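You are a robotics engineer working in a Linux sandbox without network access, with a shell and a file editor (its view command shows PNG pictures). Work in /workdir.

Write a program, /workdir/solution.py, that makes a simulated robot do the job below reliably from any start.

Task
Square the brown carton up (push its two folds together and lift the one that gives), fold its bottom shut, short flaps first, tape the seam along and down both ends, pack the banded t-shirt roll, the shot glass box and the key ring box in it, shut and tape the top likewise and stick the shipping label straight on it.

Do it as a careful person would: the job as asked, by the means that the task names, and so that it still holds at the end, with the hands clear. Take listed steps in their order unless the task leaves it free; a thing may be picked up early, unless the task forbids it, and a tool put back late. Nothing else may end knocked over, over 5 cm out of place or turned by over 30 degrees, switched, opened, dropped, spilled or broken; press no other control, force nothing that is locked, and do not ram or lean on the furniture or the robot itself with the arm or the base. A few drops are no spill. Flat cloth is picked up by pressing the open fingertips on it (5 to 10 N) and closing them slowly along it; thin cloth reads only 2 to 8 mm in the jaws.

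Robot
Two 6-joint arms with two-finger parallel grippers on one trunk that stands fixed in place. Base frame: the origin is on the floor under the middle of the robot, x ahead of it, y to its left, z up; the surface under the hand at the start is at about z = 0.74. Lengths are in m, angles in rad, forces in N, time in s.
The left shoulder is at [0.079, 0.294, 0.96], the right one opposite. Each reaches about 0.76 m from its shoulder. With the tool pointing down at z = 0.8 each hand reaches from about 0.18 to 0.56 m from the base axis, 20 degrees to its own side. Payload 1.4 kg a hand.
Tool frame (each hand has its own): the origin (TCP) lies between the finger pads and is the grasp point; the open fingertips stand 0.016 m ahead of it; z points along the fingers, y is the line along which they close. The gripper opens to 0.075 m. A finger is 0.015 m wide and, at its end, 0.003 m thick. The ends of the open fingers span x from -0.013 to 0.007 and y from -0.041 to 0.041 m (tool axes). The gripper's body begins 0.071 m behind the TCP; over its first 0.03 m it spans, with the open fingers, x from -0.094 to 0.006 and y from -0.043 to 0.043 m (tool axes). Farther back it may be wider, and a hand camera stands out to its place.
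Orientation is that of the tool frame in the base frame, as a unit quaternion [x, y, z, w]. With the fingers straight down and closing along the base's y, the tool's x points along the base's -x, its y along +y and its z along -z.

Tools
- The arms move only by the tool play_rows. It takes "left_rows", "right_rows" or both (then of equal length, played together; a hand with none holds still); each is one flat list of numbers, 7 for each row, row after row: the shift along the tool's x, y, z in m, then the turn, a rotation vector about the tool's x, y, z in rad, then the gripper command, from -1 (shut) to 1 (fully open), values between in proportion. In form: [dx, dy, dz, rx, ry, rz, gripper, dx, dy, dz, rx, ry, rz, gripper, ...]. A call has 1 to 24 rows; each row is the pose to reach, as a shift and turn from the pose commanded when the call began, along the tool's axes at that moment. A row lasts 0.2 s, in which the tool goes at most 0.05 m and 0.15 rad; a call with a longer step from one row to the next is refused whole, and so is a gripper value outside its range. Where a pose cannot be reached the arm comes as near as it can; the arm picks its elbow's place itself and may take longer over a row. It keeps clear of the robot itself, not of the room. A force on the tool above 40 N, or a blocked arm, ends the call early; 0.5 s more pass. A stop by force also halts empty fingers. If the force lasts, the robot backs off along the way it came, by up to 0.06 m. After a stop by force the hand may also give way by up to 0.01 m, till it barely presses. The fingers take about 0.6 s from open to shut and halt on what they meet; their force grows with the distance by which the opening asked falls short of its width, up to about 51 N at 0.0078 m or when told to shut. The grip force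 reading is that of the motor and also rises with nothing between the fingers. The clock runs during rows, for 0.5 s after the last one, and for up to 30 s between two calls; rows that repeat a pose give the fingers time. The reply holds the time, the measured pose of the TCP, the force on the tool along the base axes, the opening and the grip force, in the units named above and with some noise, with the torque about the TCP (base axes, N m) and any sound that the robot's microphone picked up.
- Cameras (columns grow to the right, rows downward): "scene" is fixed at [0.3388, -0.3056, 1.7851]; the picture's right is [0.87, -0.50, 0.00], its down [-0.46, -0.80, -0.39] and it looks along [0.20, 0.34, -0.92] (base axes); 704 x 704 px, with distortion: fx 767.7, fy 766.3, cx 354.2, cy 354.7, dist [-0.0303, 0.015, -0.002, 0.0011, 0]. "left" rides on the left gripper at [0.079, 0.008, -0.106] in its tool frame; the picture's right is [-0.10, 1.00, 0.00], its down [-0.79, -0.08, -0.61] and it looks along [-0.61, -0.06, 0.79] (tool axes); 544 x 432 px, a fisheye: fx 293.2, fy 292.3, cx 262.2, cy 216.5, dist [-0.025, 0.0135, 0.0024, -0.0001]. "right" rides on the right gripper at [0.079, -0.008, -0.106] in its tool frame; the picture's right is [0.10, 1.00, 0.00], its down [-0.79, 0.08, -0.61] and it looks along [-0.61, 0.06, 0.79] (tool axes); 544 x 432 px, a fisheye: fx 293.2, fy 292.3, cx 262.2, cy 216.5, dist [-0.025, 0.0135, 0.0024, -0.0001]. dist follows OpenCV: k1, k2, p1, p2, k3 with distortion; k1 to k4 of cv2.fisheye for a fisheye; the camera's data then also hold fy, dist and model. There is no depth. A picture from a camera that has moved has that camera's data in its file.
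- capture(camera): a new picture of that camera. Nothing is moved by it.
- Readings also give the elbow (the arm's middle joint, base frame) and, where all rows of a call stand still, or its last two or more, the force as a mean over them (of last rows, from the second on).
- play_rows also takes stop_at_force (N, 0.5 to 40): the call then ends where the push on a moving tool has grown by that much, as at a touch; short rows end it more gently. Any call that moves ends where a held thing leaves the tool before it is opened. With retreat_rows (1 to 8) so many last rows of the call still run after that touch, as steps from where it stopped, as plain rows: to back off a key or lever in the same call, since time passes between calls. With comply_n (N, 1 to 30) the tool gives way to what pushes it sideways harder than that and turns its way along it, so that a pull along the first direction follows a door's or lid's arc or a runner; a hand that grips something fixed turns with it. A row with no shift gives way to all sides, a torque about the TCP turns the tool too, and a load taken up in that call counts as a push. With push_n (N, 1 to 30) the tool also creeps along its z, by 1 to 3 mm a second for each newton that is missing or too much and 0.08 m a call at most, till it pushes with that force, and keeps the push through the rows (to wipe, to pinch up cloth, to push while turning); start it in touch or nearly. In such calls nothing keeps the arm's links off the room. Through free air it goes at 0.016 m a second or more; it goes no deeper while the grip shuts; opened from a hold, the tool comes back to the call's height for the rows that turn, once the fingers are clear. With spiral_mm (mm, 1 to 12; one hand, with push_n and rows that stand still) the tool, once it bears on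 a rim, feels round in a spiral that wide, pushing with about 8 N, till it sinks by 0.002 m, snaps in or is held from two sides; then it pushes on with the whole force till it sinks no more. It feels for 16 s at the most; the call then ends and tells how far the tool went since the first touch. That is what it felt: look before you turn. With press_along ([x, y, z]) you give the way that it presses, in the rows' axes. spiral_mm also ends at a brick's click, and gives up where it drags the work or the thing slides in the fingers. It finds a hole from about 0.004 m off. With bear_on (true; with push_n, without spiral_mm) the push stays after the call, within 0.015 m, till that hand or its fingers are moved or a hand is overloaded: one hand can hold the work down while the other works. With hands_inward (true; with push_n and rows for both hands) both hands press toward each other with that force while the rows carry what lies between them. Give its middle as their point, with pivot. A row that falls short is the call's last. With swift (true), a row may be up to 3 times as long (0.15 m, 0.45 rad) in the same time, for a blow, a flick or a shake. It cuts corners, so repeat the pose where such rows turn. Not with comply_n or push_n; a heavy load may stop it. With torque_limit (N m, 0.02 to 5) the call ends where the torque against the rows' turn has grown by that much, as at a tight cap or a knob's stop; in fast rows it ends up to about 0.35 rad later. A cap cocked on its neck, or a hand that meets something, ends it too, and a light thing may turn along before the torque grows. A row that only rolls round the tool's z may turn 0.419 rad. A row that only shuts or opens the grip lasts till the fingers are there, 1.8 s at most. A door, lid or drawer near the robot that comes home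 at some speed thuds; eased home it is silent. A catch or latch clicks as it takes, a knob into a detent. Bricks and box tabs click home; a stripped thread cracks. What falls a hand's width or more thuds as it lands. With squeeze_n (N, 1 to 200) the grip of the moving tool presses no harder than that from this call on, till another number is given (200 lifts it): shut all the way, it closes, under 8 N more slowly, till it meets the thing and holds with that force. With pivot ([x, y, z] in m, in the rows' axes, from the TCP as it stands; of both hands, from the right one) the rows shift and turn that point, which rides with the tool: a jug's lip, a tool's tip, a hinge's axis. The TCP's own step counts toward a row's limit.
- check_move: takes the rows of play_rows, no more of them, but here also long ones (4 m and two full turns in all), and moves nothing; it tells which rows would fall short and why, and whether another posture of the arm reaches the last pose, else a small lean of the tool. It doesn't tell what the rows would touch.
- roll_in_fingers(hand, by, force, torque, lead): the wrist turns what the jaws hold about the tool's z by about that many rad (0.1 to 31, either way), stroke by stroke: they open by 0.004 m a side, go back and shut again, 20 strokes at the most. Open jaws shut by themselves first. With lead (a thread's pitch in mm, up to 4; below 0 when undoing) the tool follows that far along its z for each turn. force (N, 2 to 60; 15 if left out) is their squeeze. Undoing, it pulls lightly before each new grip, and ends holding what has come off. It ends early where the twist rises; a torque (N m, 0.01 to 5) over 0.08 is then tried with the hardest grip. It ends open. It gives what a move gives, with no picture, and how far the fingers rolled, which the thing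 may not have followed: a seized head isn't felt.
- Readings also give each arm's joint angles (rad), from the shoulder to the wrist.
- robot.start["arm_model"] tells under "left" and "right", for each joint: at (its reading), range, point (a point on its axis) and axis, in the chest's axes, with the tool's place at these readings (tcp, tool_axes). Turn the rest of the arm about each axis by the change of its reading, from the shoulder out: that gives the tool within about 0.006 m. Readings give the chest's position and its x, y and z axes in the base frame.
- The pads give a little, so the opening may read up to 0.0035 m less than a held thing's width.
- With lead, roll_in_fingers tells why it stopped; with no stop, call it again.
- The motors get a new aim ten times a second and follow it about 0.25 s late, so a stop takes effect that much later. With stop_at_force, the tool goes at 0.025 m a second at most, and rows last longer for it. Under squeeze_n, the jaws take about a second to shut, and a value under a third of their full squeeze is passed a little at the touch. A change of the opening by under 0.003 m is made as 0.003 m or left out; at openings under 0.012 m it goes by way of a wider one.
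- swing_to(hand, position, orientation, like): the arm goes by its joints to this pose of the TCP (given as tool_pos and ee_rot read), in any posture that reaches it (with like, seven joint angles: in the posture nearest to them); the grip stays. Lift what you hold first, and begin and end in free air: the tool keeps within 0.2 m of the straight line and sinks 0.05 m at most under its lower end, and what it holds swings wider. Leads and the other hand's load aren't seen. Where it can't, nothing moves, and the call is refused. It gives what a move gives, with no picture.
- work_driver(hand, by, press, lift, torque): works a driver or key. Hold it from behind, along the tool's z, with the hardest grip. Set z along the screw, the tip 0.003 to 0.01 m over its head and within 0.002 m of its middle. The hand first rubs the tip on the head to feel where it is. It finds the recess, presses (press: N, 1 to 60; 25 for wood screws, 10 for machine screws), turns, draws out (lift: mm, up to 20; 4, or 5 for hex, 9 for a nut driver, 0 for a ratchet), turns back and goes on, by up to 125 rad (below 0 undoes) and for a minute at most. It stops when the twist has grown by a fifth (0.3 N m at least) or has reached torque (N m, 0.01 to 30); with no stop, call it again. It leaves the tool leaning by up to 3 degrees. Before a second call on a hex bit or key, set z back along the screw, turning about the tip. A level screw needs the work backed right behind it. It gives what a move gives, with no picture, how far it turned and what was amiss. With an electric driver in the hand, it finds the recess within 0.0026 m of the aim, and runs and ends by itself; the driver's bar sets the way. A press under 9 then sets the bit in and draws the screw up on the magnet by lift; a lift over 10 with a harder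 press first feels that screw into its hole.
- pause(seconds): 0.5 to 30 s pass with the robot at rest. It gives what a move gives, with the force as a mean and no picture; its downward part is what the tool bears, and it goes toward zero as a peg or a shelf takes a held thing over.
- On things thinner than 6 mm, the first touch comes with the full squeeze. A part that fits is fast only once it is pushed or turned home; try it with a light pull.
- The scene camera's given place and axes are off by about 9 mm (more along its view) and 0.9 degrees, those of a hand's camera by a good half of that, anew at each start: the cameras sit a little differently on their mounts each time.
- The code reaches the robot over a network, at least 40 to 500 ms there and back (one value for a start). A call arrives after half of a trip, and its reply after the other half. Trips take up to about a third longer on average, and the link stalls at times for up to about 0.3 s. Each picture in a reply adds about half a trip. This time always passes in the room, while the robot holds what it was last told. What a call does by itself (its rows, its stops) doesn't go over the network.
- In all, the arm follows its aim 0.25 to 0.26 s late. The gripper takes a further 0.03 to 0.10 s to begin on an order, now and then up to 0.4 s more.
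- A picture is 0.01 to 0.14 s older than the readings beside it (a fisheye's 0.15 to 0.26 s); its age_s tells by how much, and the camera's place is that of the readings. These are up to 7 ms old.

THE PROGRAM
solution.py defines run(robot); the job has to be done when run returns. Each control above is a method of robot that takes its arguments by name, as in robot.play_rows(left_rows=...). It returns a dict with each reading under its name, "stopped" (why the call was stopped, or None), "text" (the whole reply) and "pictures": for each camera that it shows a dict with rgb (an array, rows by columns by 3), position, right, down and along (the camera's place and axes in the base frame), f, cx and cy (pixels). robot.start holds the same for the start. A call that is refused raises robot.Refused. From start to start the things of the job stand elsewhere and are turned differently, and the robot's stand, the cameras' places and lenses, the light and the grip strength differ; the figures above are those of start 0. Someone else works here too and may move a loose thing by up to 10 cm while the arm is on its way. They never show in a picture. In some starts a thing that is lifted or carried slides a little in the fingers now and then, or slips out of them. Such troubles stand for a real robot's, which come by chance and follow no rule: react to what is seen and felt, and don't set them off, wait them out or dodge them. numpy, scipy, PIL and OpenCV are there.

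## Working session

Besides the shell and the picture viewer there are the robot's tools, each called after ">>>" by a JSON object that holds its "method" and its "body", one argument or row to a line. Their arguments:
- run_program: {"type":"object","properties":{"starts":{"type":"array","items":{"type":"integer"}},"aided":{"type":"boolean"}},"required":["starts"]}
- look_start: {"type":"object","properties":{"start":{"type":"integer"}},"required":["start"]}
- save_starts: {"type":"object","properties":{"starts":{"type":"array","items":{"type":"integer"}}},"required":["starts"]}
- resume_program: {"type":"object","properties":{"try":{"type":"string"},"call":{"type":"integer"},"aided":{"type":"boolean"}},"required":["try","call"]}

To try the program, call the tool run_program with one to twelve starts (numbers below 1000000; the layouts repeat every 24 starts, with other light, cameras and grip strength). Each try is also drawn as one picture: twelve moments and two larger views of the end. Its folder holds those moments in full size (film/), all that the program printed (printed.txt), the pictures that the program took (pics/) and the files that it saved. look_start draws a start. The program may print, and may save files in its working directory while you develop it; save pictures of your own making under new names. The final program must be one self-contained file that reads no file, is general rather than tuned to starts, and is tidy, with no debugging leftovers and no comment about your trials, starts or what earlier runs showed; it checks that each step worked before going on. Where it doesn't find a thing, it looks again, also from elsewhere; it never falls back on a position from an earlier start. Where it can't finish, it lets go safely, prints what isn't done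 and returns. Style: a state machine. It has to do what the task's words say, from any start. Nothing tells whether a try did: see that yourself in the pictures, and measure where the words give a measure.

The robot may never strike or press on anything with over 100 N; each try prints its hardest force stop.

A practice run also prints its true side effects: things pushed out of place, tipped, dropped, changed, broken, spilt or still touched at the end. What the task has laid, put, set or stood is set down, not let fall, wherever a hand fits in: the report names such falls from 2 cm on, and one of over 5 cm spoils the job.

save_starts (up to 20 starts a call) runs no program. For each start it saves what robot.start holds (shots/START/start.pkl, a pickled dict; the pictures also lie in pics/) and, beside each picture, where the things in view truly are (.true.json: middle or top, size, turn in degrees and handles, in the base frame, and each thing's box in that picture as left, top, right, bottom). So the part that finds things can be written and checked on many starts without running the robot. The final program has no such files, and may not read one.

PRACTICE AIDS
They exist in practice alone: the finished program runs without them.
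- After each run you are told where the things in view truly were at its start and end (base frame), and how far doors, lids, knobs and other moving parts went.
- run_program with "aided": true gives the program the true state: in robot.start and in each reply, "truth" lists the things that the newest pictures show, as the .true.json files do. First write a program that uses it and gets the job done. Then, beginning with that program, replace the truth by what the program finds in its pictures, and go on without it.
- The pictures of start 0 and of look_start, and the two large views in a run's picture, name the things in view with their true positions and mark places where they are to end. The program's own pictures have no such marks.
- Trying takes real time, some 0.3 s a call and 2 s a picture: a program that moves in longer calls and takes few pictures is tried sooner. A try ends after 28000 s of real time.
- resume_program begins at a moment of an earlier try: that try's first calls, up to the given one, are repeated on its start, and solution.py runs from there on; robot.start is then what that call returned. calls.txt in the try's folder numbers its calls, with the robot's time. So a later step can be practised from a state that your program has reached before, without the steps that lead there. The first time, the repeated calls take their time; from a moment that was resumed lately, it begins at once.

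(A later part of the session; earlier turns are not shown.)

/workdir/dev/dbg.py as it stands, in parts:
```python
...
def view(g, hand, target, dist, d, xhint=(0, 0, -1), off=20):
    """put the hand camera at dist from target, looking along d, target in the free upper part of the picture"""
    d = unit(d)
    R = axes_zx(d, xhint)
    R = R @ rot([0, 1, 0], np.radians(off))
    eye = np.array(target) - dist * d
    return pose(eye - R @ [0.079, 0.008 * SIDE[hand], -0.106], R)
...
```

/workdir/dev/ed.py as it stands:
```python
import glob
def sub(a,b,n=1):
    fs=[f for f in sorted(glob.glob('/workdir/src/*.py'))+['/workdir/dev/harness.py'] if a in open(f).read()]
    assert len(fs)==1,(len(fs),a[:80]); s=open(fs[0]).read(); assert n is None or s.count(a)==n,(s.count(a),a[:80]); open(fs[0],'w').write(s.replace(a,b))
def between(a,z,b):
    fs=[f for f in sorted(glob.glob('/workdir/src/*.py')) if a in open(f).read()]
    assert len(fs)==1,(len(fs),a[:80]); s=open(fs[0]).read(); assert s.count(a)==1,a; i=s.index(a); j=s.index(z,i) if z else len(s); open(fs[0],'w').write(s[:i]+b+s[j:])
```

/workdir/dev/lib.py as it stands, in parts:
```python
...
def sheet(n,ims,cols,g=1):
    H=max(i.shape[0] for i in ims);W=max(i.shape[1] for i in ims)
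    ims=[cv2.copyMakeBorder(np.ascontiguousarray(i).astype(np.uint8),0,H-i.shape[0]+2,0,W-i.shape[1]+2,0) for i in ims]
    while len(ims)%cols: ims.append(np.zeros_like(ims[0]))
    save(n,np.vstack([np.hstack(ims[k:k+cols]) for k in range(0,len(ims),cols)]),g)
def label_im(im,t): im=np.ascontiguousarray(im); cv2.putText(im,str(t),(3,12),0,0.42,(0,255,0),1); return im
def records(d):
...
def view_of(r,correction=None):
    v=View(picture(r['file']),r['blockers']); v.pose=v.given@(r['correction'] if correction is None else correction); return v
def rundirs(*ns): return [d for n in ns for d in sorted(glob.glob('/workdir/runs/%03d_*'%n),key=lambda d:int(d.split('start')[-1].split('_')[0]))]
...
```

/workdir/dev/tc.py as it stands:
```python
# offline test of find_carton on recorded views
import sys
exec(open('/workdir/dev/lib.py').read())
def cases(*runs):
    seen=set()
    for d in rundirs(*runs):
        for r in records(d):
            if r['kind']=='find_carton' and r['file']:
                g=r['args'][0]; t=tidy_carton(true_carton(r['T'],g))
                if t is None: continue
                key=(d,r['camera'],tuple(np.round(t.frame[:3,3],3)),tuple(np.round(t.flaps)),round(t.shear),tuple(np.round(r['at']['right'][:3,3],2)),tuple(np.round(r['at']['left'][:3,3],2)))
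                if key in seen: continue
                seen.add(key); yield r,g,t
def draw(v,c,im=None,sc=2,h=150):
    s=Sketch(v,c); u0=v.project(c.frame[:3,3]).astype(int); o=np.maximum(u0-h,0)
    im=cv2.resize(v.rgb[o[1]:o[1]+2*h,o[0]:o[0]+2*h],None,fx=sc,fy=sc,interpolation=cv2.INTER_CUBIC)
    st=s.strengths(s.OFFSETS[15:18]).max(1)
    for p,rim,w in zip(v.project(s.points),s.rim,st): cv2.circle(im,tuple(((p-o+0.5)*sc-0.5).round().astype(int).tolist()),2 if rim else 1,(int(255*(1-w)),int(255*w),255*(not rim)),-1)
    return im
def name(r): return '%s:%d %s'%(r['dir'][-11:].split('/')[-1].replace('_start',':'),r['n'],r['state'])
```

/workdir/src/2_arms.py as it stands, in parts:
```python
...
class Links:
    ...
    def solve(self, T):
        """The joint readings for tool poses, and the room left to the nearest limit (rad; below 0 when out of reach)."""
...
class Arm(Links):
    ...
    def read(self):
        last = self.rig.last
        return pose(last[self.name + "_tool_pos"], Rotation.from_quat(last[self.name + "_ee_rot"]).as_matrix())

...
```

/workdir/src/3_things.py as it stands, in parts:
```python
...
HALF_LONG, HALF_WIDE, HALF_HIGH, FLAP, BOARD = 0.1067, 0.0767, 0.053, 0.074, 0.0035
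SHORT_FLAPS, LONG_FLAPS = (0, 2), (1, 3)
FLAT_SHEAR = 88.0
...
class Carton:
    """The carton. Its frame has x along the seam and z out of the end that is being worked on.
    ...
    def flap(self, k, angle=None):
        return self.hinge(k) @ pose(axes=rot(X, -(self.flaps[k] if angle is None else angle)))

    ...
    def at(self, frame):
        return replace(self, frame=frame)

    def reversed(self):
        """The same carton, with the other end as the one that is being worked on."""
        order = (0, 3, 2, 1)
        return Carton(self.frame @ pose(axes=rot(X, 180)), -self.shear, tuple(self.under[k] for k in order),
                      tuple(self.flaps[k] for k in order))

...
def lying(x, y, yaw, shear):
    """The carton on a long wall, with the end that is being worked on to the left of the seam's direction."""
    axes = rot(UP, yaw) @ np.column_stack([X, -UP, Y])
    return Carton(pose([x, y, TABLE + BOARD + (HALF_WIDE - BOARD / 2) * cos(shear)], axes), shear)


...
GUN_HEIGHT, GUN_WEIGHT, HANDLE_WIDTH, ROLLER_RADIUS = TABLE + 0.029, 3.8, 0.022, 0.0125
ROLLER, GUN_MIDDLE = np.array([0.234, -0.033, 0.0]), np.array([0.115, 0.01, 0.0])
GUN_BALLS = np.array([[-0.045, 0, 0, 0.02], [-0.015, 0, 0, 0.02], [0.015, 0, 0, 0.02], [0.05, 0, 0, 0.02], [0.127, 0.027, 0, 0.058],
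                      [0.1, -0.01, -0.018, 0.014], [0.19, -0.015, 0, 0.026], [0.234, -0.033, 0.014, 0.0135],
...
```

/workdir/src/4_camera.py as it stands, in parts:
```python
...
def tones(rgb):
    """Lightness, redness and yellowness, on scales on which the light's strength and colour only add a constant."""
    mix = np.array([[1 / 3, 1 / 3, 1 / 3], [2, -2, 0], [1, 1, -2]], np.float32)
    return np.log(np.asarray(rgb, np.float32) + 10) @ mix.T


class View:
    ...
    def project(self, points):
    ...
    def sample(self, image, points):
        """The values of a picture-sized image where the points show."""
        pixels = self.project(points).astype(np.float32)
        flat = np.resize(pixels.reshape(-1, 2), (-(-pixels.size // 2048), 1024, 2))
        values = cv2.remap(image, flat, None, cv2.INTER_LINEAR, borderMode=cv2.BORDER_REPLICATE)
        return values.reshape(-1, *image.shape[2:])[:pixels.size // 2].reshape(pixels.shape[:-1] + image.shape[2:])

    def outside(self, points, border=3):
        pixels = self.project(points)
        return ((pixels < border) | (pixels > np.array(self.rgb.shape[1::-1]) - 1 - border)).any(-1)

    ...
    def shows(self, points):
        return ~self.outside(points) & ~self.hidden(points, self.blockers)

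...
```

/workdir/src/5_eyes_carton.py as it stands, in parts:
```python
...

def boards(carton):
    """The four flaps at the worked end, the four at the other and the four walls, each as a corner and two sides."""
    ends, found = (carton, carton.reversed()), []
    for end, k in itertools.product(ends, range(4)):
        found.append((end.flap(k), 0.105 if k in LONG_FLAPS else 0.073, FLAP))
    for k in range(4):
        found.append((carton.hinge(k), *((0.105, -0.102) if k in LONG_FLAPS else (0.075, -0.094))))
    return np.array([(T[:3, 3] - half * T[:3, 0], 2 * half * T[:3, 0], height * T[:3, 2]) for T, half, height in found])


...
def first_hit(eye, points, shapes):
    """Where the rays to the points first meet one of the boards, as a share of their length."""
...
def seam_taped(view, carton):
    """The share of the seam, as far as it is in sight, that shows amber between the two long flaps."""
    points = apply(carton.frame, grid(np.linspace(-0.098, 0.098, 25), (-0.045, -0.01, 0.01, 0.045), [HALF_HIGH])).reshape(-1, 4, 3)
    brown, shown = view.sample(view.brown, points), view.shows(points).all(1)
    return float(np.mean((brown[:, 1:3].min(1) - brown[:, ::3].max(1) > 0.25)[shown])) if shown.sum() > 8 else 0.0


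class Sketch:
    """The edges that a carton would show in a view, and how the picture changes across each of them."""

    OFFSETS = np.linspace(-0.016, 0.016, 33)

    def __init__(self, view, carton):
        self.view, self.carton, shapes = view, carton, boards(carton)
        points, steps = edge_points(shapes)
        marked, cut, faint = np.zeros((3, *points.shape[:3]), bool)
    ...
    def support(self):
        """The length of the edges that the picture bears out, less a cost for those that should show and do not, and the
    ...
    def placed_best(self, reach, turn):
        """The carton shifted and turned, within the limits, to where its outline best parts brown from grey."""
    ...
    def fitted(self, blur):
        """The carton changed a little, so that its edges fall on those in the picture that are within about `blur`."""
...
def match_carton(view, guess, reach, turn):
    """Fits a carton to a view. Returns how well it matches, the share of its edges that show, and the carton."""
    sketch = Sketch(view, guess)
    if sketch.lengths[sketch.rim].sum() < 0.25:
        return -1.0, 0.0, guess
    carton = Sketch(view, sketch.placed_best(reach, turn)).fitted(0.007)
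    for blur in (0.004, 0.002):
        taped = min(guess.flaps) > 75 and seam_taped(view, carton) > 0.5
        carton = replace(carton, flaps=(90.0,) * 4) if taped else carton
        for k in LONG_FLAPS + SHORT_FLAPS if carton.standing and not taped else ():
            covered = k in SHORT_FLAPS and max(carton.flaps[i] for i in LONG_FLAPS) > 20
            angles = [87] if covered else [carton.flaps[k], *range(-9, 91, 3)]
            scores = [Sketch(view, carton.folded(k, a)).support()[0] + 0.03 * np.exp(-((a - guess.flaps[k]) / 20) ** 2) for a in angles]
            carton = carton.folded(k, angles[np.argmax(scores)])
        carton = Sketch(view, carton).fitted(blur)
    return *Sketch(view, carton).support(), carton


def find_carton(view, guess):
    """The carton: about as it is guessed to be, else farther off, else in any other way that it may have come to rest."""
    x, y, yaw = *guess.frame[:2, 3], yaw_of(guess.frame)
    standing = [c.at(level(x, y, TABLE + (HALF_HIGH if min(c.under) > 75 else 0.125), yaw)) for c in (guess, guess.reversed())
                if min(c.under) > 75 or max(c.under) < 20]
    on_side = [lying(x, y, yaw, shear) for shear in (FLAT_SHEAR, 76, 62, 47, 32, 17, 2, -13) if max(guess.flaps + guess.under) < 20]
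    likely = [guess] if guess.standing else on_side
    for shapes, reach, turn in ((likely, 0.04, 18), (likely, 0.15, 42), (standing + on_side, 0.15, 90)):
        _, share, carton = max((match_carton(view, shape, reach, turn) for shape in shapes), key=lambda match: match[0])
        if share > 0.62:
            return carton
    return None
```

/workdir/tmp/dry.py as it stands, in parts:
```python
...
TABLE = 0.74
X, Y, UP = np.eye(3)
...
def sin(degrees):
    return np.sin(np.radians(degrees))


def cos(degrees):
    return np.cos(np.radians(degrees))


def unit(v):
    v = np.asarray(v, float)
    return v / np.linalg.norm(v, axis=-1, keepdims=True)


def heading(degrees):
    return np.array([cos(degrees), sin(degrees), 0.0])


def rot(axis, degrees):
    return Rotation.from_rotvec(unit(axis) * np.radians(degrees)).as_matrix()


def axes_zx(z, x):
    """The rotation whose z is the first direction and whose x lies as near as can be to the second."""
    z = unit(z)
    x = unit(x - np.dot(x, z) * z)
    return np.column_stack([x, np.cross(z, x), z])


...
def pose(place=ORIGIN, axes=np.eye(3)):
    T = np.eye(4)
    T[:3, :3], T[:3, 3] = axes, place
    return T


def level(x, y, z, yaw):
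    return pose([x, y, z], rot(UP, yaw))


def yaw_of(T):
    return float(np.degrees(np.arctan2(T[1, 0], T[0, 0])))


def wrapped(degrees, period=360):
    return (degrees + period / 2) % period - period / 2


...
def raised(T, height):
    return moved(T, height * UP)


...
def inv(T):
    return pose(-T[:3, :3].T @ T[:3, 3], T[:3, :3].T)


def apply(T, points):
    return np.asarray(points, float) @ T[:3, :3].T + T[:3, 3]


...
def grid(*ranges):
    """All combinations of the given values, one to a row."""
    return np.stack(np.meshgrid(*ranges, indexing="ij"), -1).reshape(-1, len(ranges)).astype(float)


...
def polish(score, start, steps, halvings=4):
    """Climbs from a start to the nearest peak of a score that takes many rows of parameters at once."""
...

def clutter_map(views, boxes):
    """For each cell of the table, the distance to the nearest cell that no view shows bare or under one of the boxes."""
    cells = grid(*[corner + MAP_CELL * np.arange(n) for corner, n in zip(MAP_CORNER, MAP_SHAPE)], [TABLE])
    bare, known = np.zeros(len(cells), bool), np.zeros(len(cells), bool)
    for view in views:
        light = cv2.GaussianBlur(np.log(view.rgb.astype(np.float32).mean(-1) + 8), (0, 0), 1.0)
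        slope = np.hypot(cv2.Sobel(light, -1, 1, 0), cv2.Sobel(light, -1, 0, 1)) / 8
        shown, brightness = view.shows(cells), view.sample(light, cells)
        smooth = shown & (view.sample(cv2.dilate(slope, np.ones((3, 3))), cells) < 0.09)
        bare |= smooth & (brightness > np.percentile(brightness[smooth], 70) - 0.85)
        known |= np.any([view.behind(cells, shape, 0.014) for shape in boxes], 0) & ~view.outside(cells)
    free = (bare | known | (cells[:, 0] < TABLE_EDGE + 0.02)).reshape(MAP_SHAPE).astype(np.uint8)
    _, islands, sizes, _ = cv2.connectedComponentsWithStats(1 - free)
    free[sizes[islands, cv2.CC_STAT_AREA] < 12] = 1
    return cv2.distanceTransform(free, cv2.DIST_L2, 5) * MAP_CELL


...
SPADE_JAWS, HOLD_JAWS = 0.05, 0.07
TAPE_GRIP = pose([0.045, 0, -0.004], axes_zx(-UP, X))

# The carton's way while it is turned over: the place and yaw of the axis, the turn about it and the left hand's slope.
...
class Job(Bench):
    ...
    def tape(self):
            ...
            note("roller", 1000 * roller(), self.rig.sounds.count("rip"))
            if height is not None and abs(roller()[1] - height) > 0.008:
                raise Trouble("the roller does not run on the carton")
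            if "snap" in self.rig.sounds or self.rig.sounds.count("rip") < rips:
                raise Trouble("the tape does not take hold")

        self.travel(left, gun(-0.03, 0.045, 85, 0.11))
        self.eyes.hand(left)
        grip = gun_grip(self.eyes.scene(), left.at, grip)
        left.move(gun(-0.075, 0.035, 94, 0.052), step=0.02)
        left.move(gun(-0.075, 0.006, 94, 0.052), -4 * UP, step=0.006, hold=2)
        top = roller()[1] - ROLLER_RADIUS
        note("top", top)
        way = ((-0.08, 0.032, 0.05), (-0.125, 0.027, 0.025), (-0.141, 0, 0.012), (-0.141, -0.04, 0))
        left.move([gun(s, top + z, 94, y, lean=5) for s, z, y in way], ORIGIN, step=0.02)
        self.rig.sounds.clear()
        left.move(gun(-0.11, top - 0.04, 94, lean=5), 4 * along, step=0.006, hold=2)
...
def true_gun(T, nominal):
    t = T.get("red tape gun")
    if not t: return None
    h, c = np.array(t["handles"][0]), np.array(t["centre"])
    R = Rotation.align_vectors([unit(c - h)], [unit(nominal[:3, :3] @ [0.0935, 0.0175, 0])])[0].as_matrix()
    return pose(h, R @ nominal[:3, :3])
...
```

View /workdir/tmp/a.png

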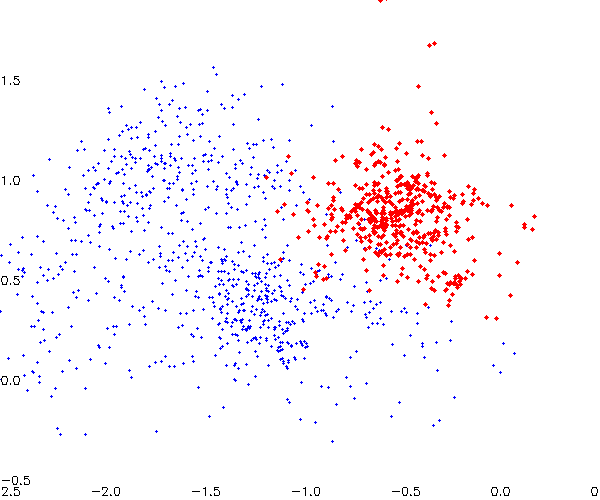

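```bash
cd /workdir && cat > tmp/e.py <<'E'
exec(open('dev/ed.py').read())
sub('''class Sketch:''','''def card_map(view, carton):
    """For each pixel, how much it looks like card in the open: browner than the table around and not much darker."""
    ring = apply(level(*carton.frame[:2, 3], TABLE, 0), [0.22 * heading(a) for a in range(0, 360, 10)])
    ring = ring[view.shows(ring)] if view.shows(ring).any() else ring
    light, brown = view.tones[..., 0] - np.percentile(view.sample(view.tones, ring)[:, 0], 60), view.brown - np.median(view.sample(view.brown, ring))
    return np.clip(np.minimum((light + 1.3) / 0.3, (brown - 0.1) / 0.25), 0, 1).astype(np.float32)


def bare_area(view, carton, k, card):
    """The area over which a flap's outer face should show and the picture has no card."""
    T = carton.flap(k)
    points = apply(T, grid(np.linspace(-0.06, 0.06, 7), [-0.002], np.linspace(0.01, 0.064, 5)))
    shown = (first_hit(view.eye, points, boards(carton)) > 0.998) & view.shows(points)
    return 0.011 * max(unit(T[:3, 3] - view.eye) @ T[:3, 1], 0) * np.mean(shown * (1 - view.sample(card, points)))


class Sketch:''')
between('''    carton = Sketch(view, sketch.placed_best''','def find_carton','''    carton = Sketch(view, sketch.placed_best(reach, turn)).fitted(0.007)
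    card = card_map(view, carton) if carton.standing else None

    def worth(k, angle):
        folded = carton.folded(k, angle)
        return Sketch(view, folded).support()[0] - 30 * bare_area(view, folded, k, card) + 0.03 * np.exp(-((angle - guess.flaps[k]) / 20) ** 2)

    for blur in (0.004, 0.002):
        if min(guess.flaps) > 75 and seam_taped(view, carton) > 0.5:
            carton = replace(carton, flaps=(90.0,) * 4)
        elif carton.standing:
            for k in LONG_FLAPS + SHORT_FLAPS:
                over = max(carton.flaps[i] for i in LONG_FLAPS) * (k in SHORT_FLAPS)
                angles = [84 + over / 15] if over > 20 else [carton.flaps[k], *range(-9, 91, 3)]
                carton = carton.folded(k, max(angles, key=lambda angle: worth(k, angle)))
        carton = Sketch(view, carton).fitted(blur)
    return *Sketch(view, carton).support(), carton


''')
sub('''    for shapes, reach, turn in ((likely, 0.04, 18), (likely, 0.15, 42), (standing + on_side, 0.15, 90)):
        _, share, carton = max((match_carton(view, shape, reach, turn) for shape in shapes), key=lambda match: match[0])
        if share > 0.62:
            return carton
    return None
''','''    matches = []
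    for shapes, reach, turn, enough in ((likely, 0.04, 18, 0.64), (likely, 0.15, 42, 0.6), (standing + on_side, 0.15, 90, 0.56)):
        matches += [match_carton(view, shape, reach, turn) for shape in shapes]
        _, share, carton = max(matches, key=lambda match: match[0])
        if share > enough:
            return carton
    return None
''')
sub("(FLAT_SHEAR, 76, 62, 47, 32, 17, 2, -13)","(FLAT_SHEAR, 73, 60, 46, 32, 17, 2, -13)")
E
python3 tmp/e.py
cat > dev/tcar.py <<'E'
# recorded carton views through find_carton; argv: every perturb(0/1) runs...
exec(open('/workdir/dev/tc.py').read())
from multiprocessing import Pool
runs=[int(a) for a in sys.argv[3:]]; every=int(sys.argv[1]); perturb=int(sys.argv[2])
C=list(cases(*runs))[::every]
def one(i):
    r,g,t=C[i]; v=view_of(r); t0=time.time(); dice=np.random.default_rng(i)
    if perturb:
        d=0.1*heading(dice.uniform(0,360))*dice.uniform(0.5,1); F=g.frame; g=g.at(pose(F[:3,3]+d,rot(UP,dice.uniform(-25,25))@F[:3,:3]))
        if perturb>1 and g.standing: g=replace(g,flaps=[(0,0,0,0),(25,0,25,0),(53,0,53,0),(86,40,86,0),(90,90,90,90)][dice.integers(5)])
    c=find_carton(v,g)
    return c and (c.frame,c.shear,c.flaps,c.under),c and Sketch(v,c).support()[1],time.time()-t0
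with Pool(2) as p: R=p.map(one,range(len(C)),1)
rows={}; bad=[]
bias={d:np.median([(c[0]-t.frame)[:2,3] for (r,g,t),(c,_,_) in zip(C,R) if c and r['dir']==d],0) for d in {c[0]['dir'] for c in C}}
for (r,g,t),(c,sh,dt) in zip(C,R):
    if c is None: print('  NONE',name(r),r['camera'],np.round(t.flaps),round(t.shear),'%.0fs'%dt); continue
    c=Carton(*c); e=1000*((c.frame-t.frame)[:2,3]-bias[r['dir']]); fl=np.subtract(c.flaps,t.flaps)
    row=[*e,wrapped(yaw_of(c.frame)-yaw_of(t.frame),180),c.shear-t.shear,np.abs(fl).max(),sh,dt]
    rows.setdefault((r['state'],r['camera']=='scene'),[]).append(row)
    if np.hypot(*e)>5 or abs(row[2])>1.6 or abs(row[3])>6.5 or row[4]>11: bad.append((r,c)); print('  BAD',name(r),r['camera'],'%.2f'%sh,e.round(1),round(row[2],1),'shear %.0f/%.0f'%(c.shear,t.shear),np.round(c.flaps),np.round(t.flaps)) if len(bad)<22 else 0
for k,a in rows.items(): a=np.array(a); print(k,len(a),'med',np.median(a[:,:4],0).round(1),'p90',np.percentile(abs(a[:,:5]),90,0).round(1),'share',np.percentile(a[:,5],[0,50]).round(2),'%.1fs'%a[:,6].mean())
print(len(bad),'bad of',len(C))
if bad: sheet('a',[label_im(draw(view_of(r),c,sc=1.25,h=135),name(r)) for r,c in bad[::max(1,len(bad)//8)][:8]],4,0.8)
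E
export OMP_NUM_THREADS=1 OPENBLAS_NUM_THREADS=1; time python3 dev/tcar.py 1 0 82 84 | cut -c1-150
```

```text
  NONE 082:0:240 shut_long scene [90. 90. 90. 89.] 0 0s
  BAD 082:6:266 close scene 0.81 [ 0.3 -0. ] 0.1 shear 0/0 [88. 54. 87. 54.] [87. 90. 87. 52.]
  NONE 082:8:262 tape scene [90. 89. 90. 88.] 1 5s
  BAD 084:0:306 shut_long scene 0.65 [-0.4  0.2] -0.3 shear 0/0 [90. 79. 90. 90.] [90. 90. 90. 90.]
  BAD 084:3:144 square_up scene 0.83 [-0.9 -7.7] 0.1 shear 2/8 [ 0.  0.  0. -0.] [0. 0. 0. 0.]
('place_flat', True) 24 med [-1.2  0.2 -0.2 -3.4] p90 [2.  1.4 0.5 5.3 0.1] share [0.71 0.78] 0.4s
('square_up', True) 14 med [ 0.1  0.2  0.1 -0.6] p90 [1.5 3.5 0.3 3.3 0. ] share [0.67 0.76] 0.5s
('stand_up', True) 12 med [ 0.5 -0.3  0.2  0.5] p90 [2.3 1.3 0.3 0.6 8.1] share [0.69 0.74] 1.9s
('close', True) 37 med [ 0.2 -0.1  0.1  0.1] p90 [1.6 0.9 0.3 0.7 5.3] share [0.69 0.77] 1.1s
('fold_short', True) 52 med [-0.2  0.   0.1  0.2] p90 [2.4 1.4 0.4 0.8 7. ] share [0.67 0.75] 1.9s
('latch', True) 17 med [ 0.7  0.6  0.1 -0.1] p90 [1.8 1.1 0.5 1.2 4.3] share [0.74 0.8 ] 0.9s
('shut_long', True) 85 med [ 0.2 -0.  -0.   0.2] p90 [1.5 0.8 0.4 1.6 4.7] share [0.62 0.78] 0.7s
('place_flat', False) 10 med [-1.1  0.8 -0.2  0.2] p90 [1.7 3.3 0.2 0.3 0. ] share [0.76 0.79] 0.4s
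('tape', True) 7 med [ 0.7 -0.2  0.1  0.2] p90 [1.5 0.8 0.3 0.5 0.4] share [0.73 0.82] 0.1s
('turn_over', True) 5 med [-0.5 -0.2  0.  -0. ] p90 [1.2 0.5 0.4 0.5 5.5] share [0.71 0.76] 1.6s
('pack', True) 15 med [-0.5 -0.2 -0.1 -0.1] p90 [2.1 1.  0.5 0.8 6.2] share [0.7  0.76] 1.6s
('label', True) 2 med [-0.8 -0.4  0.1  0.2] p90 [1.2 0.7 0.3 0.3 0.3] share [0.82 0.82] 0.1s
3 bad of 282
real	2m29.267s
user	4m54.109s
sys	0m1.130s
```

```bash
cd /workdir && export OMP_NUM_THREADS=1 OPENBLAS_NUM_THREADS=1; time python3 dev/tcar.py 3 2 82 84 | cut -c1-150; cat > tmp/g1.py <<'E'
exec(open('dev/lib.py').read())
ims=[]
for d in rundirs(84):
    R=records(d); H=[r for r in R if r['kind']=='view' and r['camera']=='left' and r['state']=='tape' and r['held']['left']]
    print(d[-8:],[r['n'] for r in H])
    if d.endswith(('0','5','12')):
        for r in H[:2]:
            v=view_of(r); im=v.rgb.copy(); G=r['at']['left']@inv(r['held']['left'][1])
            for rad,z in ((0.0375,0.025),(0.0535,0.024)):
                for p in v.project(apply(G,[[0.127+rad*cos(a),0.027+rad*sin(a),z] for a in range(0,360,10)])): cv2.circle(im,tuple(p.round().astype(int).tolist()),1,(0,255,0),-1)
            for p in v.project(apply(G,[[0.234,-0.033,z] for z in (-0.025,0,0.025)]+[[x,y,0.015] for x in (0.0,0.03,0.06) for y in (-0.011,0.011)])): cv2.circle(im,tuple(p.round().astype(int).tolist()),2,(0,255,255),-1)
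            ims.append(label_im(cv2.resize(im,None,fx=0.85,fy=0.85,interpolation=cv2.INTER_AREA),d[-7:]+' %d'%r['n']))
sheet('a',ims,3,0.8)
E
python3 tmp/g1.py
```

```text
  BAD 082:2:154 close scene 0.66 [ 4.8 18. ] -0.3 shear 12/12 [ 12.   1. -10.  -3.] [ 0.  0. -0. -2.]
  BAD 082:2:181 fold_short scene 0.69 [ 2.1 -1.8] -0.6 shear 2/3 [14. -4. 52.  6.] [49. -2. 47. -2.]
  NONE 082:2:289 shut_long scene [89. 73. 88. 62.] 1 0s
  BAD 082:4:410 shut_long scene 0.77 [0.8 0.8] 0.2 shear 1/-0 [90. 58. 90. 89.] [90. 90. 90. 90.]
  BAD 082:6:300 shut_long scene 0.74 [ 4.3 -6.4] -0.3 shear 1/1 [89.  1. 89. 81.] [88. 69. 88. 58.]
  NONE 082:8:262 tape scene [90. 89. 90. 88.] 1 5s
  BAD 084:0:208 fold_short scene 0.80 [ 0.2 -0.4] 0.5 shear 4/3 [27. -1. 50. -2.] [50. -2. 48. -2.]
  BAD 084:3:379 close scene 0.68 [-0.1  0.3] -0.1 shear 0/1 [90. 89. 90.  0.] [90. 90. 90. 90.]
  BAD 084:3:443 tape scene 0.79 [ 0.1 -0.1] -0.0 shear 0/1 [12.  7.  1.  1.] [90. 90. 90. 90.]
  BAD 084:5:186 fold_short scene 0.61 [ 6.7 -3.5] -4.1 shear -1/4 [49. -3. 91.  7.] [50. -2. 48. -2.]
  NONE 084:5:391 turn_over scene [0. 2. 0. 1.] 0 3s
  BAD 084:5:422 pack scene 0.65 [19.9  3.7] -0.4 shear -1/0 [ 14.   2. -12.   2.] [0. 1. 0. 1.]
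  BAD 084:8:290 tape scene 0.62 [1.6 0.1] 0.1 shear 0/1 [ 24.  10. -10.  -1.] [90. 90. 90. 89.]
  BAD 084:8:319 pack scene 0.66 [17.6  1.3] 0.1 shear -1/0 [11.  1. -9.  1.] [-0.  1.  0.  0.]
  NONE 084:8:476 shut_long scene [90. 90. 90. 90.] -1 4s
  NONE 084:8:518 shut_long scene [90. 90. 90. 90.] -1 0s
  BAD 084:12:263 shut_long scene 0.62 [  9.3 -20.5] -0.1 shear 1/1 [88. 20. 88. 37.] [87. 42. 85.  1.]
  BAD 084:12:360 pack scene 0.68 [-9.2 -2. ] -0.2 shear -1/-1 [-8.  2. 25.  2.] [0. 1. 0. 1.]
  BAD 084:12:468 shut_long scene 0.73 [0. 0.] -0.2 shear -0/-1 [89. 70. 89. 16.] [90. 90. 90. 90.]
('place_flat', True) 9 med [-1.7  0.5 -0.2 -3. ] p90 [2.3 1.4 0.5 5.4 0. ] share [0.71 0.79] 0.7s
('stand_up', True) 5 med [ 0.2 -0.3  0.2  0.5] p90 [0.9 1.4 0.4 0.5 4.1] share [0.7  0.73] 3.1s
('fold_short', True) 17 med [ 0.2 -0.3 -0.1  0. ] p90 [ 2.6  2.5  0.6  1.1 27.4] share [0.61 0.72] 4.1s
('shut_long', True) 24 med [ 0.1  0.  -0.1  0.3] p90 [ 2.1  0.9  0.4  1.4 35.1] share [0.62 0.78] 2.1s
('close', True) 15 med [-0.1  0.  -0.   0.1] p90 [ 2.3  0.6  0.4  0.7 10.5] share [0.66 0.77] 2.8s
('square_up', True) 2 med [-1.  -2.  -0.  -1.7] p90 [1.3 3.6 0.1 3.1 0. ] share [0.76 0.77] 0.4s
('tape', True) 4 med [ 0.4 -0.1  0.  -0.1] p90 [ 1.3  0.2  0.2  0.5 96.5] share [0.58 0.7 ] 6.1s
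('pack', True) 5 med [ 1.6  0.1 -0.1 -0.6] p90 [19.   3.   0.3  0.7 20.7] share [0.65 0.68] 3.2s
('latch', True) 4 med [ 0.7 -0.2  0.2  0.3] p90 [1.7 1.3 0.5 1.5 6.3] share [0.77 0.79] 1.7s
('place_flat', False) 4 med [-0.4  0.8 -0.1  0. ] p90 [0.7 2.5 0.2 0.2 0. ] share [0.76 0.78] 0.6s
14 bad of 94
4_start0 [267, 269, 313, 315, 366, 368]
4_start3 [253, 255, 301, 303, 347, 349, 400, 402, 583, 585]
4_start5 [245, 247, 291, 293, 337, 339, 520, 522, 573, 575]
4_start7 [275, 277, 328, 330]
4_start8 [247, 249, 431, 433, 483, 485, 525, 527]
_start12 [288, 290, 475, 477]
real	2m5.332s
user	3m59.892s
sys	0m5.142s
```

View /workdir/tmp/a.png

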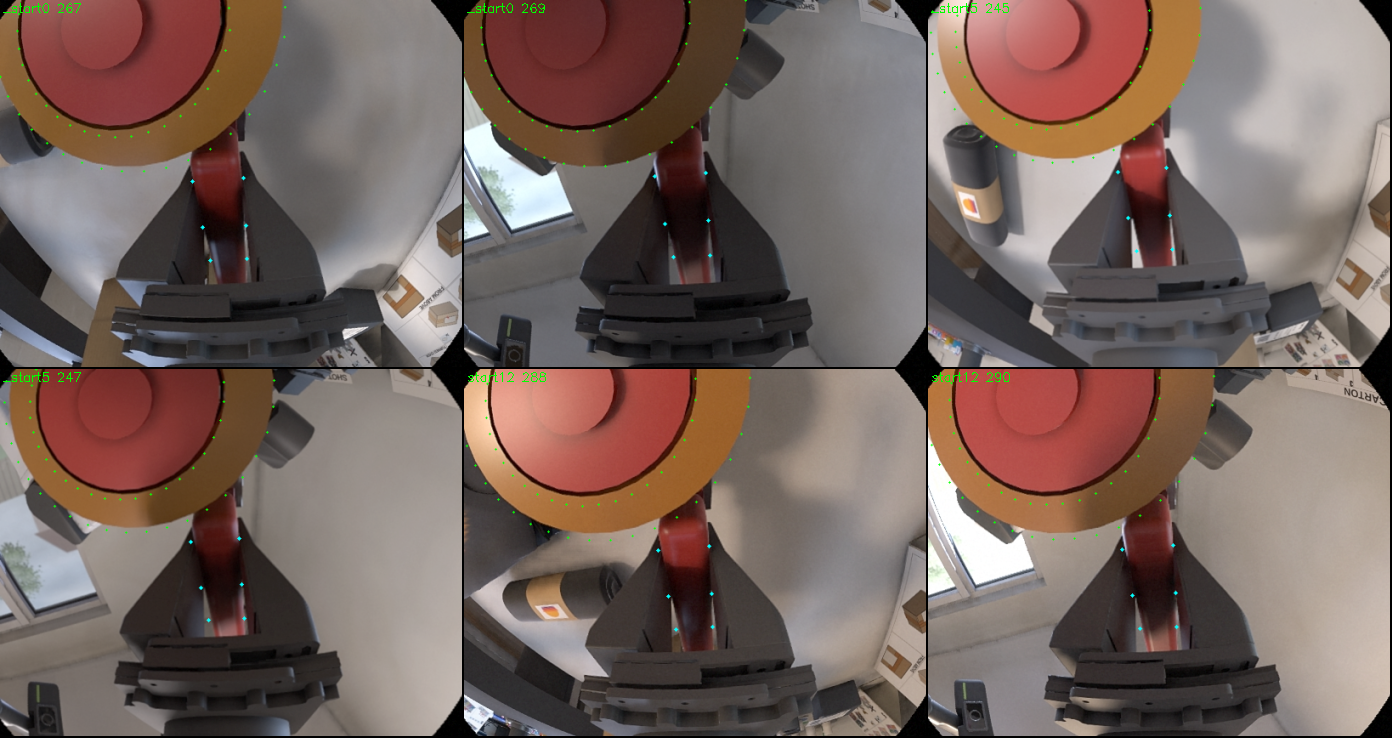

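```bash
cd /workdir && cat > tmp/e.py <<'E'
exec(open('dev/ed.py').read())
between('def bare_area','class Sketch:','''def misfit(view, carton, card):
    """A cost for the area where the picture has no card though a flap should show, or has it though the floor should."""
    if not carton.standing:
        return 0.0
    patches = [(carton.flap(k) @ pose([0, -0.002, FLAP / 2], rot(X, 90)), 0.065, 0.03, 1) for k in range(4)]
    patches.append((level(*carton.frame[:2, 3], TABLE + 0.012, yaw_of(carton.frame)), 0.085, 0.055, 0))
    shapes, area = boards(carton), 0.0
    for T, half_length, half_width, wanted in patches:
        points = apply(T, grid(np.linspace(-half_length, half_length, 7), np.linspace(-half_width, half_width, 5), [0]))
        shown = (first_hit(view.eye, points, shapes) > 0.998) & view.shows(points)
        area += max(unit(view.eye - T[:3, 3]) @ T[:3, 2], 0) * 0.011 * np.mean(shown * np.abs(wanted - view.sample(card, points)))
    return 30 * area


''')
sub("card = card_map(view, carton) if carton.standing else None","card = card_map(view, carton)")
sub("- 30 * bare_area(view, folded, k, card) +","- misfit(view, folded, card) +")
sub("    return *Sketch(view, carton).support(), carton\n","    score, share = Sketch(view, carton).support()\n    return score - misfit(view, carton, card), share, carton\n")
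between('''    standing = [c.at(level''','''    return None
''','''    ends = [c.at(level(x, y, TABLE + (HALF_HIGH if min(c.under) > 75 else 0.125), yaw)) for c in (guess, guess.reversed())
            if min(c.under) > 75 or max(c.under) < 20]
    on_side = [lying(x, y, yaw, shear) for shear in (FLAT_SHEAR, 73, 60, 46, 32, 17, 2, -13) if max(guess.flaps + guess.under) < 20]
    likely, matches = [guess] if guess.standing else on_side, []
    refolded = [replace(guess, flaps=flaps) for flaps in FOLDINGS if guess.standing]
    for shapes, reach, turn, enough in ((likely, 0.04, 18, 0.7), (likely, 0.15, 42, 0.68), (refolded, 0.15, 42, 0.58), (ends + on_side, 0.15, 90, 0.58)):
        matches += [match_carton(view, shape, reach, turn) for shape in shapes]
        _, share, carton = max(matches, key=lambda match: match[0])
        if share > enough:
            return carton
''')
sub('''def boards(carton):''','''FOLDINGS = ((0, 0, 0, 0), (48, 0, 48, 0), (87, 42, 87, 0), (87, 50, 87, 50), (90, 90, 90, 90))


def boards(carton):''')
E
python3 tmp/e.py; grep -n "return None" src/5_eyes_carton.py; tail -22 src/5_eyes_carton.py
cat > tmp/g2.py <<'E'
exec(open('dev/lib.py').read())
A=np.arange(0,360,6); ring=np.column_stack([cos(A),sin(A),0*A])
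def edges(v,G,rad,z,kind):
    offs=np.arange(-0.007,0.007,0.0002); P=apply(G,[0.127,0.027,z]+ring[:,None]*(rad+offs)[:,None]); ok=~v.outside(P,6).any(1)
    s=v.sample(v.tones,P); out=[]
    for p,t in zip(P[ok],s[ok]):
        l=t[:,0]; b=t[:,2]+t[:,1]/2
        if kind=='dark': k=np.argmax(np.minimum(l[:-16],l[16:])-l[8:-8])+8; q=min(l[k-8],l[k+8])-l[k]
        else: k=np.argmax(b[:-8]-b[8:])+4; q=b[k-4]-b[k+4]
        if q>0.3: out.append(v.project(p[k]))
    return np.array(out)
def onplane(v,G,px,z):
    # ray by numeric inversion
    p=np.tile([0.127,0.027,z],(len(px),1))
    for _ in range(12):
        u=v.project(apply(G,p)); J=np.stack([(v.project(apply(G,p+1e-5*e))-u)/1e-5 for e in (X,Y)],-1); p[:,:2]+=np.clip(np.linalg.solve(J,(px-u)[...,None])[...,0],-0.02,0.02)
    return p
for d in rundirs(84):
    R=records(d); H=[r for r in R if r['kind']=='view' and r['camera']=='left' and r['state']=='tape' and r['held']['left']]
    GG={r['n']:r for r in R if r['kind']=='gun_grip'}
    for r in H:
        v=view_of(r); G=r['at']['left']@inv(r['held']['left'][1]); E=[edges(v,G,0.0375,0.025,'dark'),edges(v,G,0.0535,0.024,'amber')]
        def res(c,free):
            G2=G@pose([0.045+c[0],c[1],c[2]],rot(Y,c[3]*free+1e-9))@pose([-0.045,0,0])
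            return np.concatenate([1000*(np.linalg.norm(onplane(v,G2,e,z)[:,:2]-[0.127,0.027],axis=1)-rad) for e,rad,z in zip(E,(0.0372,0.0535),(0.025,0.024))]+[[c[3]*0.01]])
        o=[least_squares(res,np.zeros(4),args=(f,),loss='cauchy',f_scale=0.2,x_scale=[.001,.001,.001,1]) for f in (0,1)]
        t=''
        if r['n']+1 in GG:
            g=GG[r['n']+1]; T=true_gun(g['T'],G)
            if T is not None: t='TRUE roller %s handle %s'%((1000*(apply(inv(G)@T,ROLLER)-ROLLER)).round(0),(1000*apply(inv(G)@T,[0.045,0,0])-[45,0,0]).round(0))
        print(d[-7:],r['n'],len(E[0]),len(E[1]),(1000*o[0].x[:3]).round(1),'%.2f'%np.median(abs(o[0].fun)),'|',(1000*o[1].x[:3]).round(1),'%.1f'%o[1].x[3],'%.2f'%np.median(abs(o[1].fun)),t)
E
python3 tmp/g2.py
```

```text
187:    return None
                carton = carton.folded(k, max(angles, key=lambda angle: worth(k, angle)))
        carton = Sketch(view, carton).fitted(blur)
    score, share = Sketch(view, carton).support()
    return score - misfit(view, carton, card), share, carton


def find_carton(view, guess):
    """The carton: about as it is guessed to be, else farther off, else in any other way that it may have come to rest."""
    x, y, yaw = *guess.frame[:2, 3], yaw_of(guess.frame)
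    ends = [c.at(level(x, y, TABLE + (HALF_HIGH if min(c.under) > 75 else 0.125), yaw)) for c in (guess, guess.reversed())
            if min(c.under) > 75 or max(c.under) < 20]
    on_side = [lying(x, y, yaw, shear) for shear in (FLAT_SHEAR, 73, 60, 46, 32, 17, 2, -13) if max(guess.flaps + guess.under) < 20]
    likely, matches = [guess] if guess.standing else on_side, []
    refolded = [replace(guess, flaps=flaps) for flaps in FOLDINGS if guess.standing]
    for shapes, reach, turn, enough in ((likely, 0.04, 18, 0.7), (likely, 0.15, 42, 0.68), (refolded, 0.15, 42, 0.58), (ends + on_side, 0.15, 90, 0.58)):
        matches += [match_carton(view, shape, reach, turn) for shape in shapes]
        _, share, carton = max(matches, key=lambda match: match[0])
        if share > enough:
            return carton
    return None


_start0 267 36 28 [ 2.5  0.5 -2. ] 0.43 | [2.3 0.3 3.2] 3.5 0.14 
_start0 269 33 25 [ 1.5 -0.1  1.6] 0.28 | [ 0.5 -0.6  5. ] 3.9 0.18 TRUE roller [-0.  2. -2.] handle [-1.  2. -2.]
_start0 313 32 27 [1.1 0.1 0.8] 0.38 | [-0.2 -0.4  3.7] 3.7 0.14 
_start0 315 34 24 [1.  0.1 1.3] 0.42 | [-0.1 -0.4  4.7] 4.0 0.17 TRUE roller [-1.  1. -4.] handle [-1.  2. -3.]
_start0 366 33 27 [1.1 0.2 0.8] 0.39 | [-0.2 -0.3  3.9] 3.8 0.17 
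_start0 368 33 25 [ 0.7 -0.   1.1] 0.35 | [-0.5 -0.4  4.1] 3.8 0.15 TRUE roller [-2.  1. -3.] handle [-1.  2. -2.]
_start3 253 23 30 [ 2.3 -1.3 -2.9] 0.21 | [ 1.4 -1.6 -1.1] 2.5 0.11 
_start3 255 24 29 [ 3.6 -1.  -2.5] 0.20 | [ 2.3 -1.2 -0.4] 3.2 0.19 TRUE roller [ 0.  2. -6.] handle [ 1.  4. -5.]
_start3 301 36 30 [ 1.3 -1.4 -3. ] 0.47 | [ 1.1 -1.5  2.4] 3.8 0.11 
_start3 303 36 29 [ 1.7 -1.4 -2.5] 0.36 | [ 1.5 -1.5  3. ] 3.8 0.12 TRUE roller [ 1.  4. -2.] handle [ 1.  4. -2.]
_start3 347 27 29 [ 0.3 -2.6 -1.1] 0.27 | [-0.  -2.8  0.1] 1.2 0.25 
_start3 349 36 29 [ 3.1 -1.  -2.1] 0.38 | [ 1.6 -1.4  1.4] 4.2 0.13 TRUE roller [ 0.  2. -6.] handle [ 0.  3. -3.]
_start3 400 24 28 [ 1.5 -1.9 -2.4] 0.20 | [ 0.5 -2.2 -0.1] 3.1 0.13 
_start3 402 28 29 [ 3.  -1.3 -2.6] 0.29 | [ 1.8 -1.6  0.4] 3.5 0.16 TRUE roller [ 0.  1. -6.] handle [ 1.  4. -4.]
_start3 583 36 30 [ 4.  -1.4 -1. ] 0.30 | [ 2.7 -1.6  1.3] 3.4 0.13 
_start3 585 29 30 [ 3.8 -1.5 -2.2] 0.30 | [ 2.8 -1.7  2.8] 4.5 0.21 TRUE roller [ 1.  2. -4.] handle [ 2.  3. -4.]
_start5 245 36 29 [ 0.3 -0.6 -3.2] 0.55 | [-0.2 -1.1  0.7] 3.7 0.14 
_start5 247 36 28 [ 1.8 -0.5 -2.5] 0.49 | [ 0.7 -0.8  1.4] 3.8 0.15 TRUE roller [-2.  1. -5.] handle [-2.  2. -5.]
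_start5 291 36 30 [ 3.3 -0.7 -2.6] 0.49 | [ 2.1 -1.   1.7] 4.1 0.17 
_start5 293 36 30 [ 3.8 -0.5 -1.6] 0.37 | [ 2.5 -0.8  1.2] 3.7 0.12 TRUE roller [-1.  2. -6.] handle [-1.  3. -6.]
_start5 337 36 30 [ 3.1  0.2 -3.6] 0.46 | [ 2.  -0.1 -0.1] 3.6 0.13 
_start5 339 36 29 [ 3.1 -0.7 -3.5] 0.44 | [ 2.  -0.8  0.3] 3.6 0.14 TRUE roller [-2.  1. -7.] handle [-2.  3. -7.]
_start5 520 35 30 [ 2.6 -0.5 -4.3] 0.34 | [ 2.9 -0.7  1.3] 3.8 0.16 
_start5 522 36 28 [ 2.8 -0.9 -3.4] 0.36 | [ 2.5 -1.3  3.2] 4.3 0.18 TRUE roller [-1. -3. -6.] handle [-1.  1. -4.]
_start5 573 36 30 [ 3.3 -0.3 -1.8] 0.42 | [ 2.1 -0.6  2.2] 3.9 0.13 
_start5 575 36 28 [ 2.7 -0.9 -1.4] 0.54 | [ 1.5 -1.1  3. ] 4.2 0.13 TRUE roller [-2.  1. -5.] handle [-2.  2. -4.]
_start7 275 21 32 [ 2.3 -1.4 -3.7] 0.18 | [ 2.3 -1.5 -3. ] 0.5 0.19 
_start7 277 31 31 [ 2.7 -1.4 -2.4] 0.30 | [ 1.8 -1.8  0.6] 3.2 0.18 TRUE roller [-2. -1. -6.] handle [-1.  3. -4.]
_start7 328 28 32 [ 2.5 -1.  -3.2] 0.20 | [ 1.5 -1.3 -0.9] 3.0 0.18 
_start7 330 38 32 [ 2.2 -1.4 -3.6] 0.44 | [ 1.3 -1.5  0.6] 3.5 0.17 TRUE roller [-0.  2. -6.] handle [-0.  3. -4.]
_start8 247 38 31 [ 2.9 -0.5 -2.1] 0.38 | [ 2.6 -0.7  2.6] 3.3 0.12 
_start8 249 38 29 [ 1.2 -0.4 -3.2] 0.16 | [ 1.4 -1.4  2.6] 3.3 0.14 TRUE roller [-1. -0. -0.] handle [-1.  1. -1.]
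_start8 431 38 29 [ 2.6 -1.3 -1.5] 0.28 | [ 1.9 -1.7  1.6] 3.2 0.12 
_start8 433 38 29 [ 3.  -1.1 -0.9] 0.46 | [ 2.1 -1.3  2.1] 3.2 0.11 TRUE roller [-1. -0. -2.] handle [-1.  1. -2.]
_start8 483 37 29 [ 1.9 -1.7 -3.3] 0.32 | [ 1.2 -1.9  0.9] 3.3 0.13 
_start8 485 24 29 [ 3.  -1.5 -3. ] 0.31 | [ 2.1 -1.8  0. ] 3.2 0.23 TRUE roller [-0. -2. -3.] handle [ 0.  1. -3.]
_start8 525 38 28 [ 0.4 -1.5  0.7] 0.40 | [-0.6 -1.8  3.9] 3.3 0.11 
_start8 527 12 24 [ 5.4  0.2 -1.7] 0.19 | [ 3.3 -0.1  1.9] 5.6 0.09 TRUE roller [ -1.  -0. -19.] handle [1. 1. 0.]
start12 288 36 28 [ 3.5 -0.7 -1.9] 0.45 | [ 3.1 -0.9  3.8] 4.0 0.16 
start12 290 36 28 [ 3.1 -0.7 -1.9] 0.36 | [ 2.7 -0.9  4. ] 4.0 0.18 TRUE roller [ 2.  1. -4.] handle [ 2.  4. -2.]
start12 475 36 29 [3.6 0.1 0.3] 0.39 | [ 2.3 -0.4  3.1] 3.9 0.16 
start12 477 36 27 [ 2.1 -0.9 -2.5] 0.40 | [ 1.8 -1.2  3.8] 4.2 0.17 TRUE roller [ 1.  0. -3.] handle [ 1.  3. -2.]
```

```bash
cd /workdir && cat > tmp/e.py <<'E'
exec(open('dev/ed.py').read())
sub('''def clutter_map(''','''def roll_fit(view, gun, reach):
    """The pose of the gun in the hand, from the amber roll under the hand's camera. It may have shifted by up to `reach`
    (x, y, z, and a turn about the line between the finger pads) from the pose that is given."""
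    ring = np.array([heading(a) for a in range(0, 360, 8)])

    def shifted(x, y, z, turn):
        return gun @ pose(TAPE_GRIP[:3, 3] + [x, y, z], rot(Y, turn)) @ pose(-TAPE_GRIP[:3, 3])

    def contrast(changes, width):
        circles = ROLL_TOP + ring[:, None] * np.array([0.0535 - width, 0.0535 + width, 0.038 + width, 0.038 - width])[:, None]
        points = np.array([apply(shifted(*change), circles) for change in changes])
        yellow, shown = view.sample(view.tones, points)[..., 2], ~view.outside(points).any(-1)
        return (np.clip(yellow[..., ::2] - yellow[..., 1::2], -0.3, 1).sum(-1) * shown).sum(-1) / (shown.sum(-1) + 5)

    changes = grid(*[np.linspace(-r, r, 9 if r else 1) for r in reach])
    best = changes[np.argmax(contrast(changes, 0.003))]
    for width in (0.002, 0.001):
        best, score = polish(lambda tries: contrast(tries, width), best, np.array(reach) / 10, 3)
    return shifted(*best) if score > 0.5 else None


def clutter_map(''')
sub("TAPE_GRIP = pose([0.045, 0, -0.004], axes_zx(-UP, X))\n","")
sub("ROLLER, GUN_MIDDLE = np.array([0.234, -0.033, 0.0]), np.array([0.115, 0.01, 0.0])\n","ROLLER, ROLL_TOP, GUN_MIDDLE = np.array([[0.234, -0.033, 0.0], [0.127, 0.027, 0.024], [0.115, 0.01, 0.0]])\nTAPE_GRIP = pose([0.045, 0, -0.004], axes_zx(-UP, X))\n")
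E
python3 tmp/e.py
cat > tmp/g3.py <<'E'
exec(open('dev/lib.py').read())
ims=[]
for d in rundirs(84):
    R=records(d); H=[r for r in R if r['kind']=='view' and r['camera']=='left' and r['state']=='tape' and r['held']['left']]
    GG={r['n']:r for r in R if r['kind']=='gun_grip'}
    for a,b in zip(H[::2],H[1::2]):
        t0=time.time(); G1=roll_fit(view_of(a),a['at']['left']@inv(TAPE_GRIP),(0.008,0.004,0.008,0)); g1=inv(G1)@a['at']['left']
        v=view_of(b); G2=roll_fit(v,b['at']['left']@inv(g1),(0.015,0,0,14)); g2=inv(G2)@b['at']['left']
        grip=g2@inv(g1)@raised(TAPE_GRIP,0.004)
        T=true_gun(GG[b['n']+1]['T'],b['at']['left']@inv(TAPE_GRIP))
        print(d[-7:],b['n'],(1000*(TAPE_GRIP@inv(g1))[:3,3]).round(1),'moved',(1000*(apply(g1@inv(g2),ROLLER)-ROLLER)).round(1),'err',(1000*(apply(grip@inv(b['at']['left'])@T,ROLLER)-ROLLER)).round(0),'%.1fs'%(time.time()-t0))
        if b['n'] in (527,269):
            im=v.rgb.copy()
            for rad in (0.038,0.0535):
                for p in v.project(apply(G2,[ROLL_TOP+rad*heading(x) for x in range(0,360,10)])): cv2.circle(im,tuple(p.round().astype(int).tolist()),1,(0,255,0),-1)
            ims.append(im)
sheet('a',ims,2,0.8)
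E
python3 tmp/g3.py
```

```text
_start0 269 [5.3 0.5 2.2] moved [-5.6 -0.  -6.9] err [5. 2. 9.] 0.2s
_start0 315 [ 2.2 -0.6  1.2] moved [-1.7  0.  -0.6] err [1. 1. 1.] 0.2s
_start0 368 [2.4 0.1 1.4] moved [-3.1  0.  -4.6] err [1. 1. 6.] 0.2s
_start3 255 [ 3.5 -1.3 -2.3] moved [-1.3  0.  -6.9] err [2. 2. 5.] 0.2s
_start3 303 [ 4.3 -1.   1.6] moved [-1.7  0.  -6.4] err [2. 4. 9.] 0.2s
_start3 349 [ 1.4 -2.6 -0.7] moved [ 0.8  0.  -5.8] err [-1.  2.  4.] 0.2s
_start3 402 [ 2.2 -1.5 -2.8] moved [-0.5  0.  -4.6] err [1. 1. 2.] 0.2s
_start3 585 [ 5.4 -1.5  0.1] moved [-1.5  0.  -6.9] err [3. 2. 7.] 0.2s
_start5 247 [ 2.2 -0.7 -1.6] moved [-1.6 -0.  -4. ] err [-1.  1.  3.] 0.2s
_start5 293 [ 6.  -0.8  1.9] moved [-1.9  0.  -9.2] err [0. 2. 8.] 0.2s
_start5 339 [ 6.3 -0.3  1.9] moved [ -3.3  -0.  -12.7] err [ 1.  1. 10.] 0.2s
_start5 522 [ 5.9 -0.6 -0.4] moved [-3.7 -0.  -5.8] err [ 2. -3.  4.] 0.2s
_start5 575 [ 4.9 -0.2  0.3] moved [-2.4 -0.  -5.2] err [0. 1. 4.] 0.2s
_start7 277 [ 3.3 -1.7 -3.4] moved [-1.3  0.  -0. ] err [-0. -1. -2.] 0.2s
_start7 330 [ 3.6 -1.4 -2.8] moved [-2.2 -0.  -2.3] err [2. 2. 0.] 0.2s
_start8 249 [4.7 0.3 0.6] moved [-3.  -0.  -5.8] err [ 1. -0. 10.] 0.2s
_start8 433 [ 3.5 -0.7 -1.8] moved [-1.6 -0.  -4. ] err [ 1. -0.  6.] 0.2s
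_start8 485 [ 3.1 -1.3 -2.4] moved [ 0.6  0.  -3.5] err [-1. -2.  5.] 0.2s
_start8 527 [ 1.1 -1.   0.4] moved [ -0.4  -0.  -24.8] err [-2. -0. 10.] 0.2s
start12 290 [ 5.6 -0.2  1.7] moved [-1.1 -0.  -4. ] err [3. 1. 4.] 0.2s
start12 477 [4.3 0.9 0.4] moved [-2.4  0.  -8.1] err [3. 0. 9.] 0.2s
```

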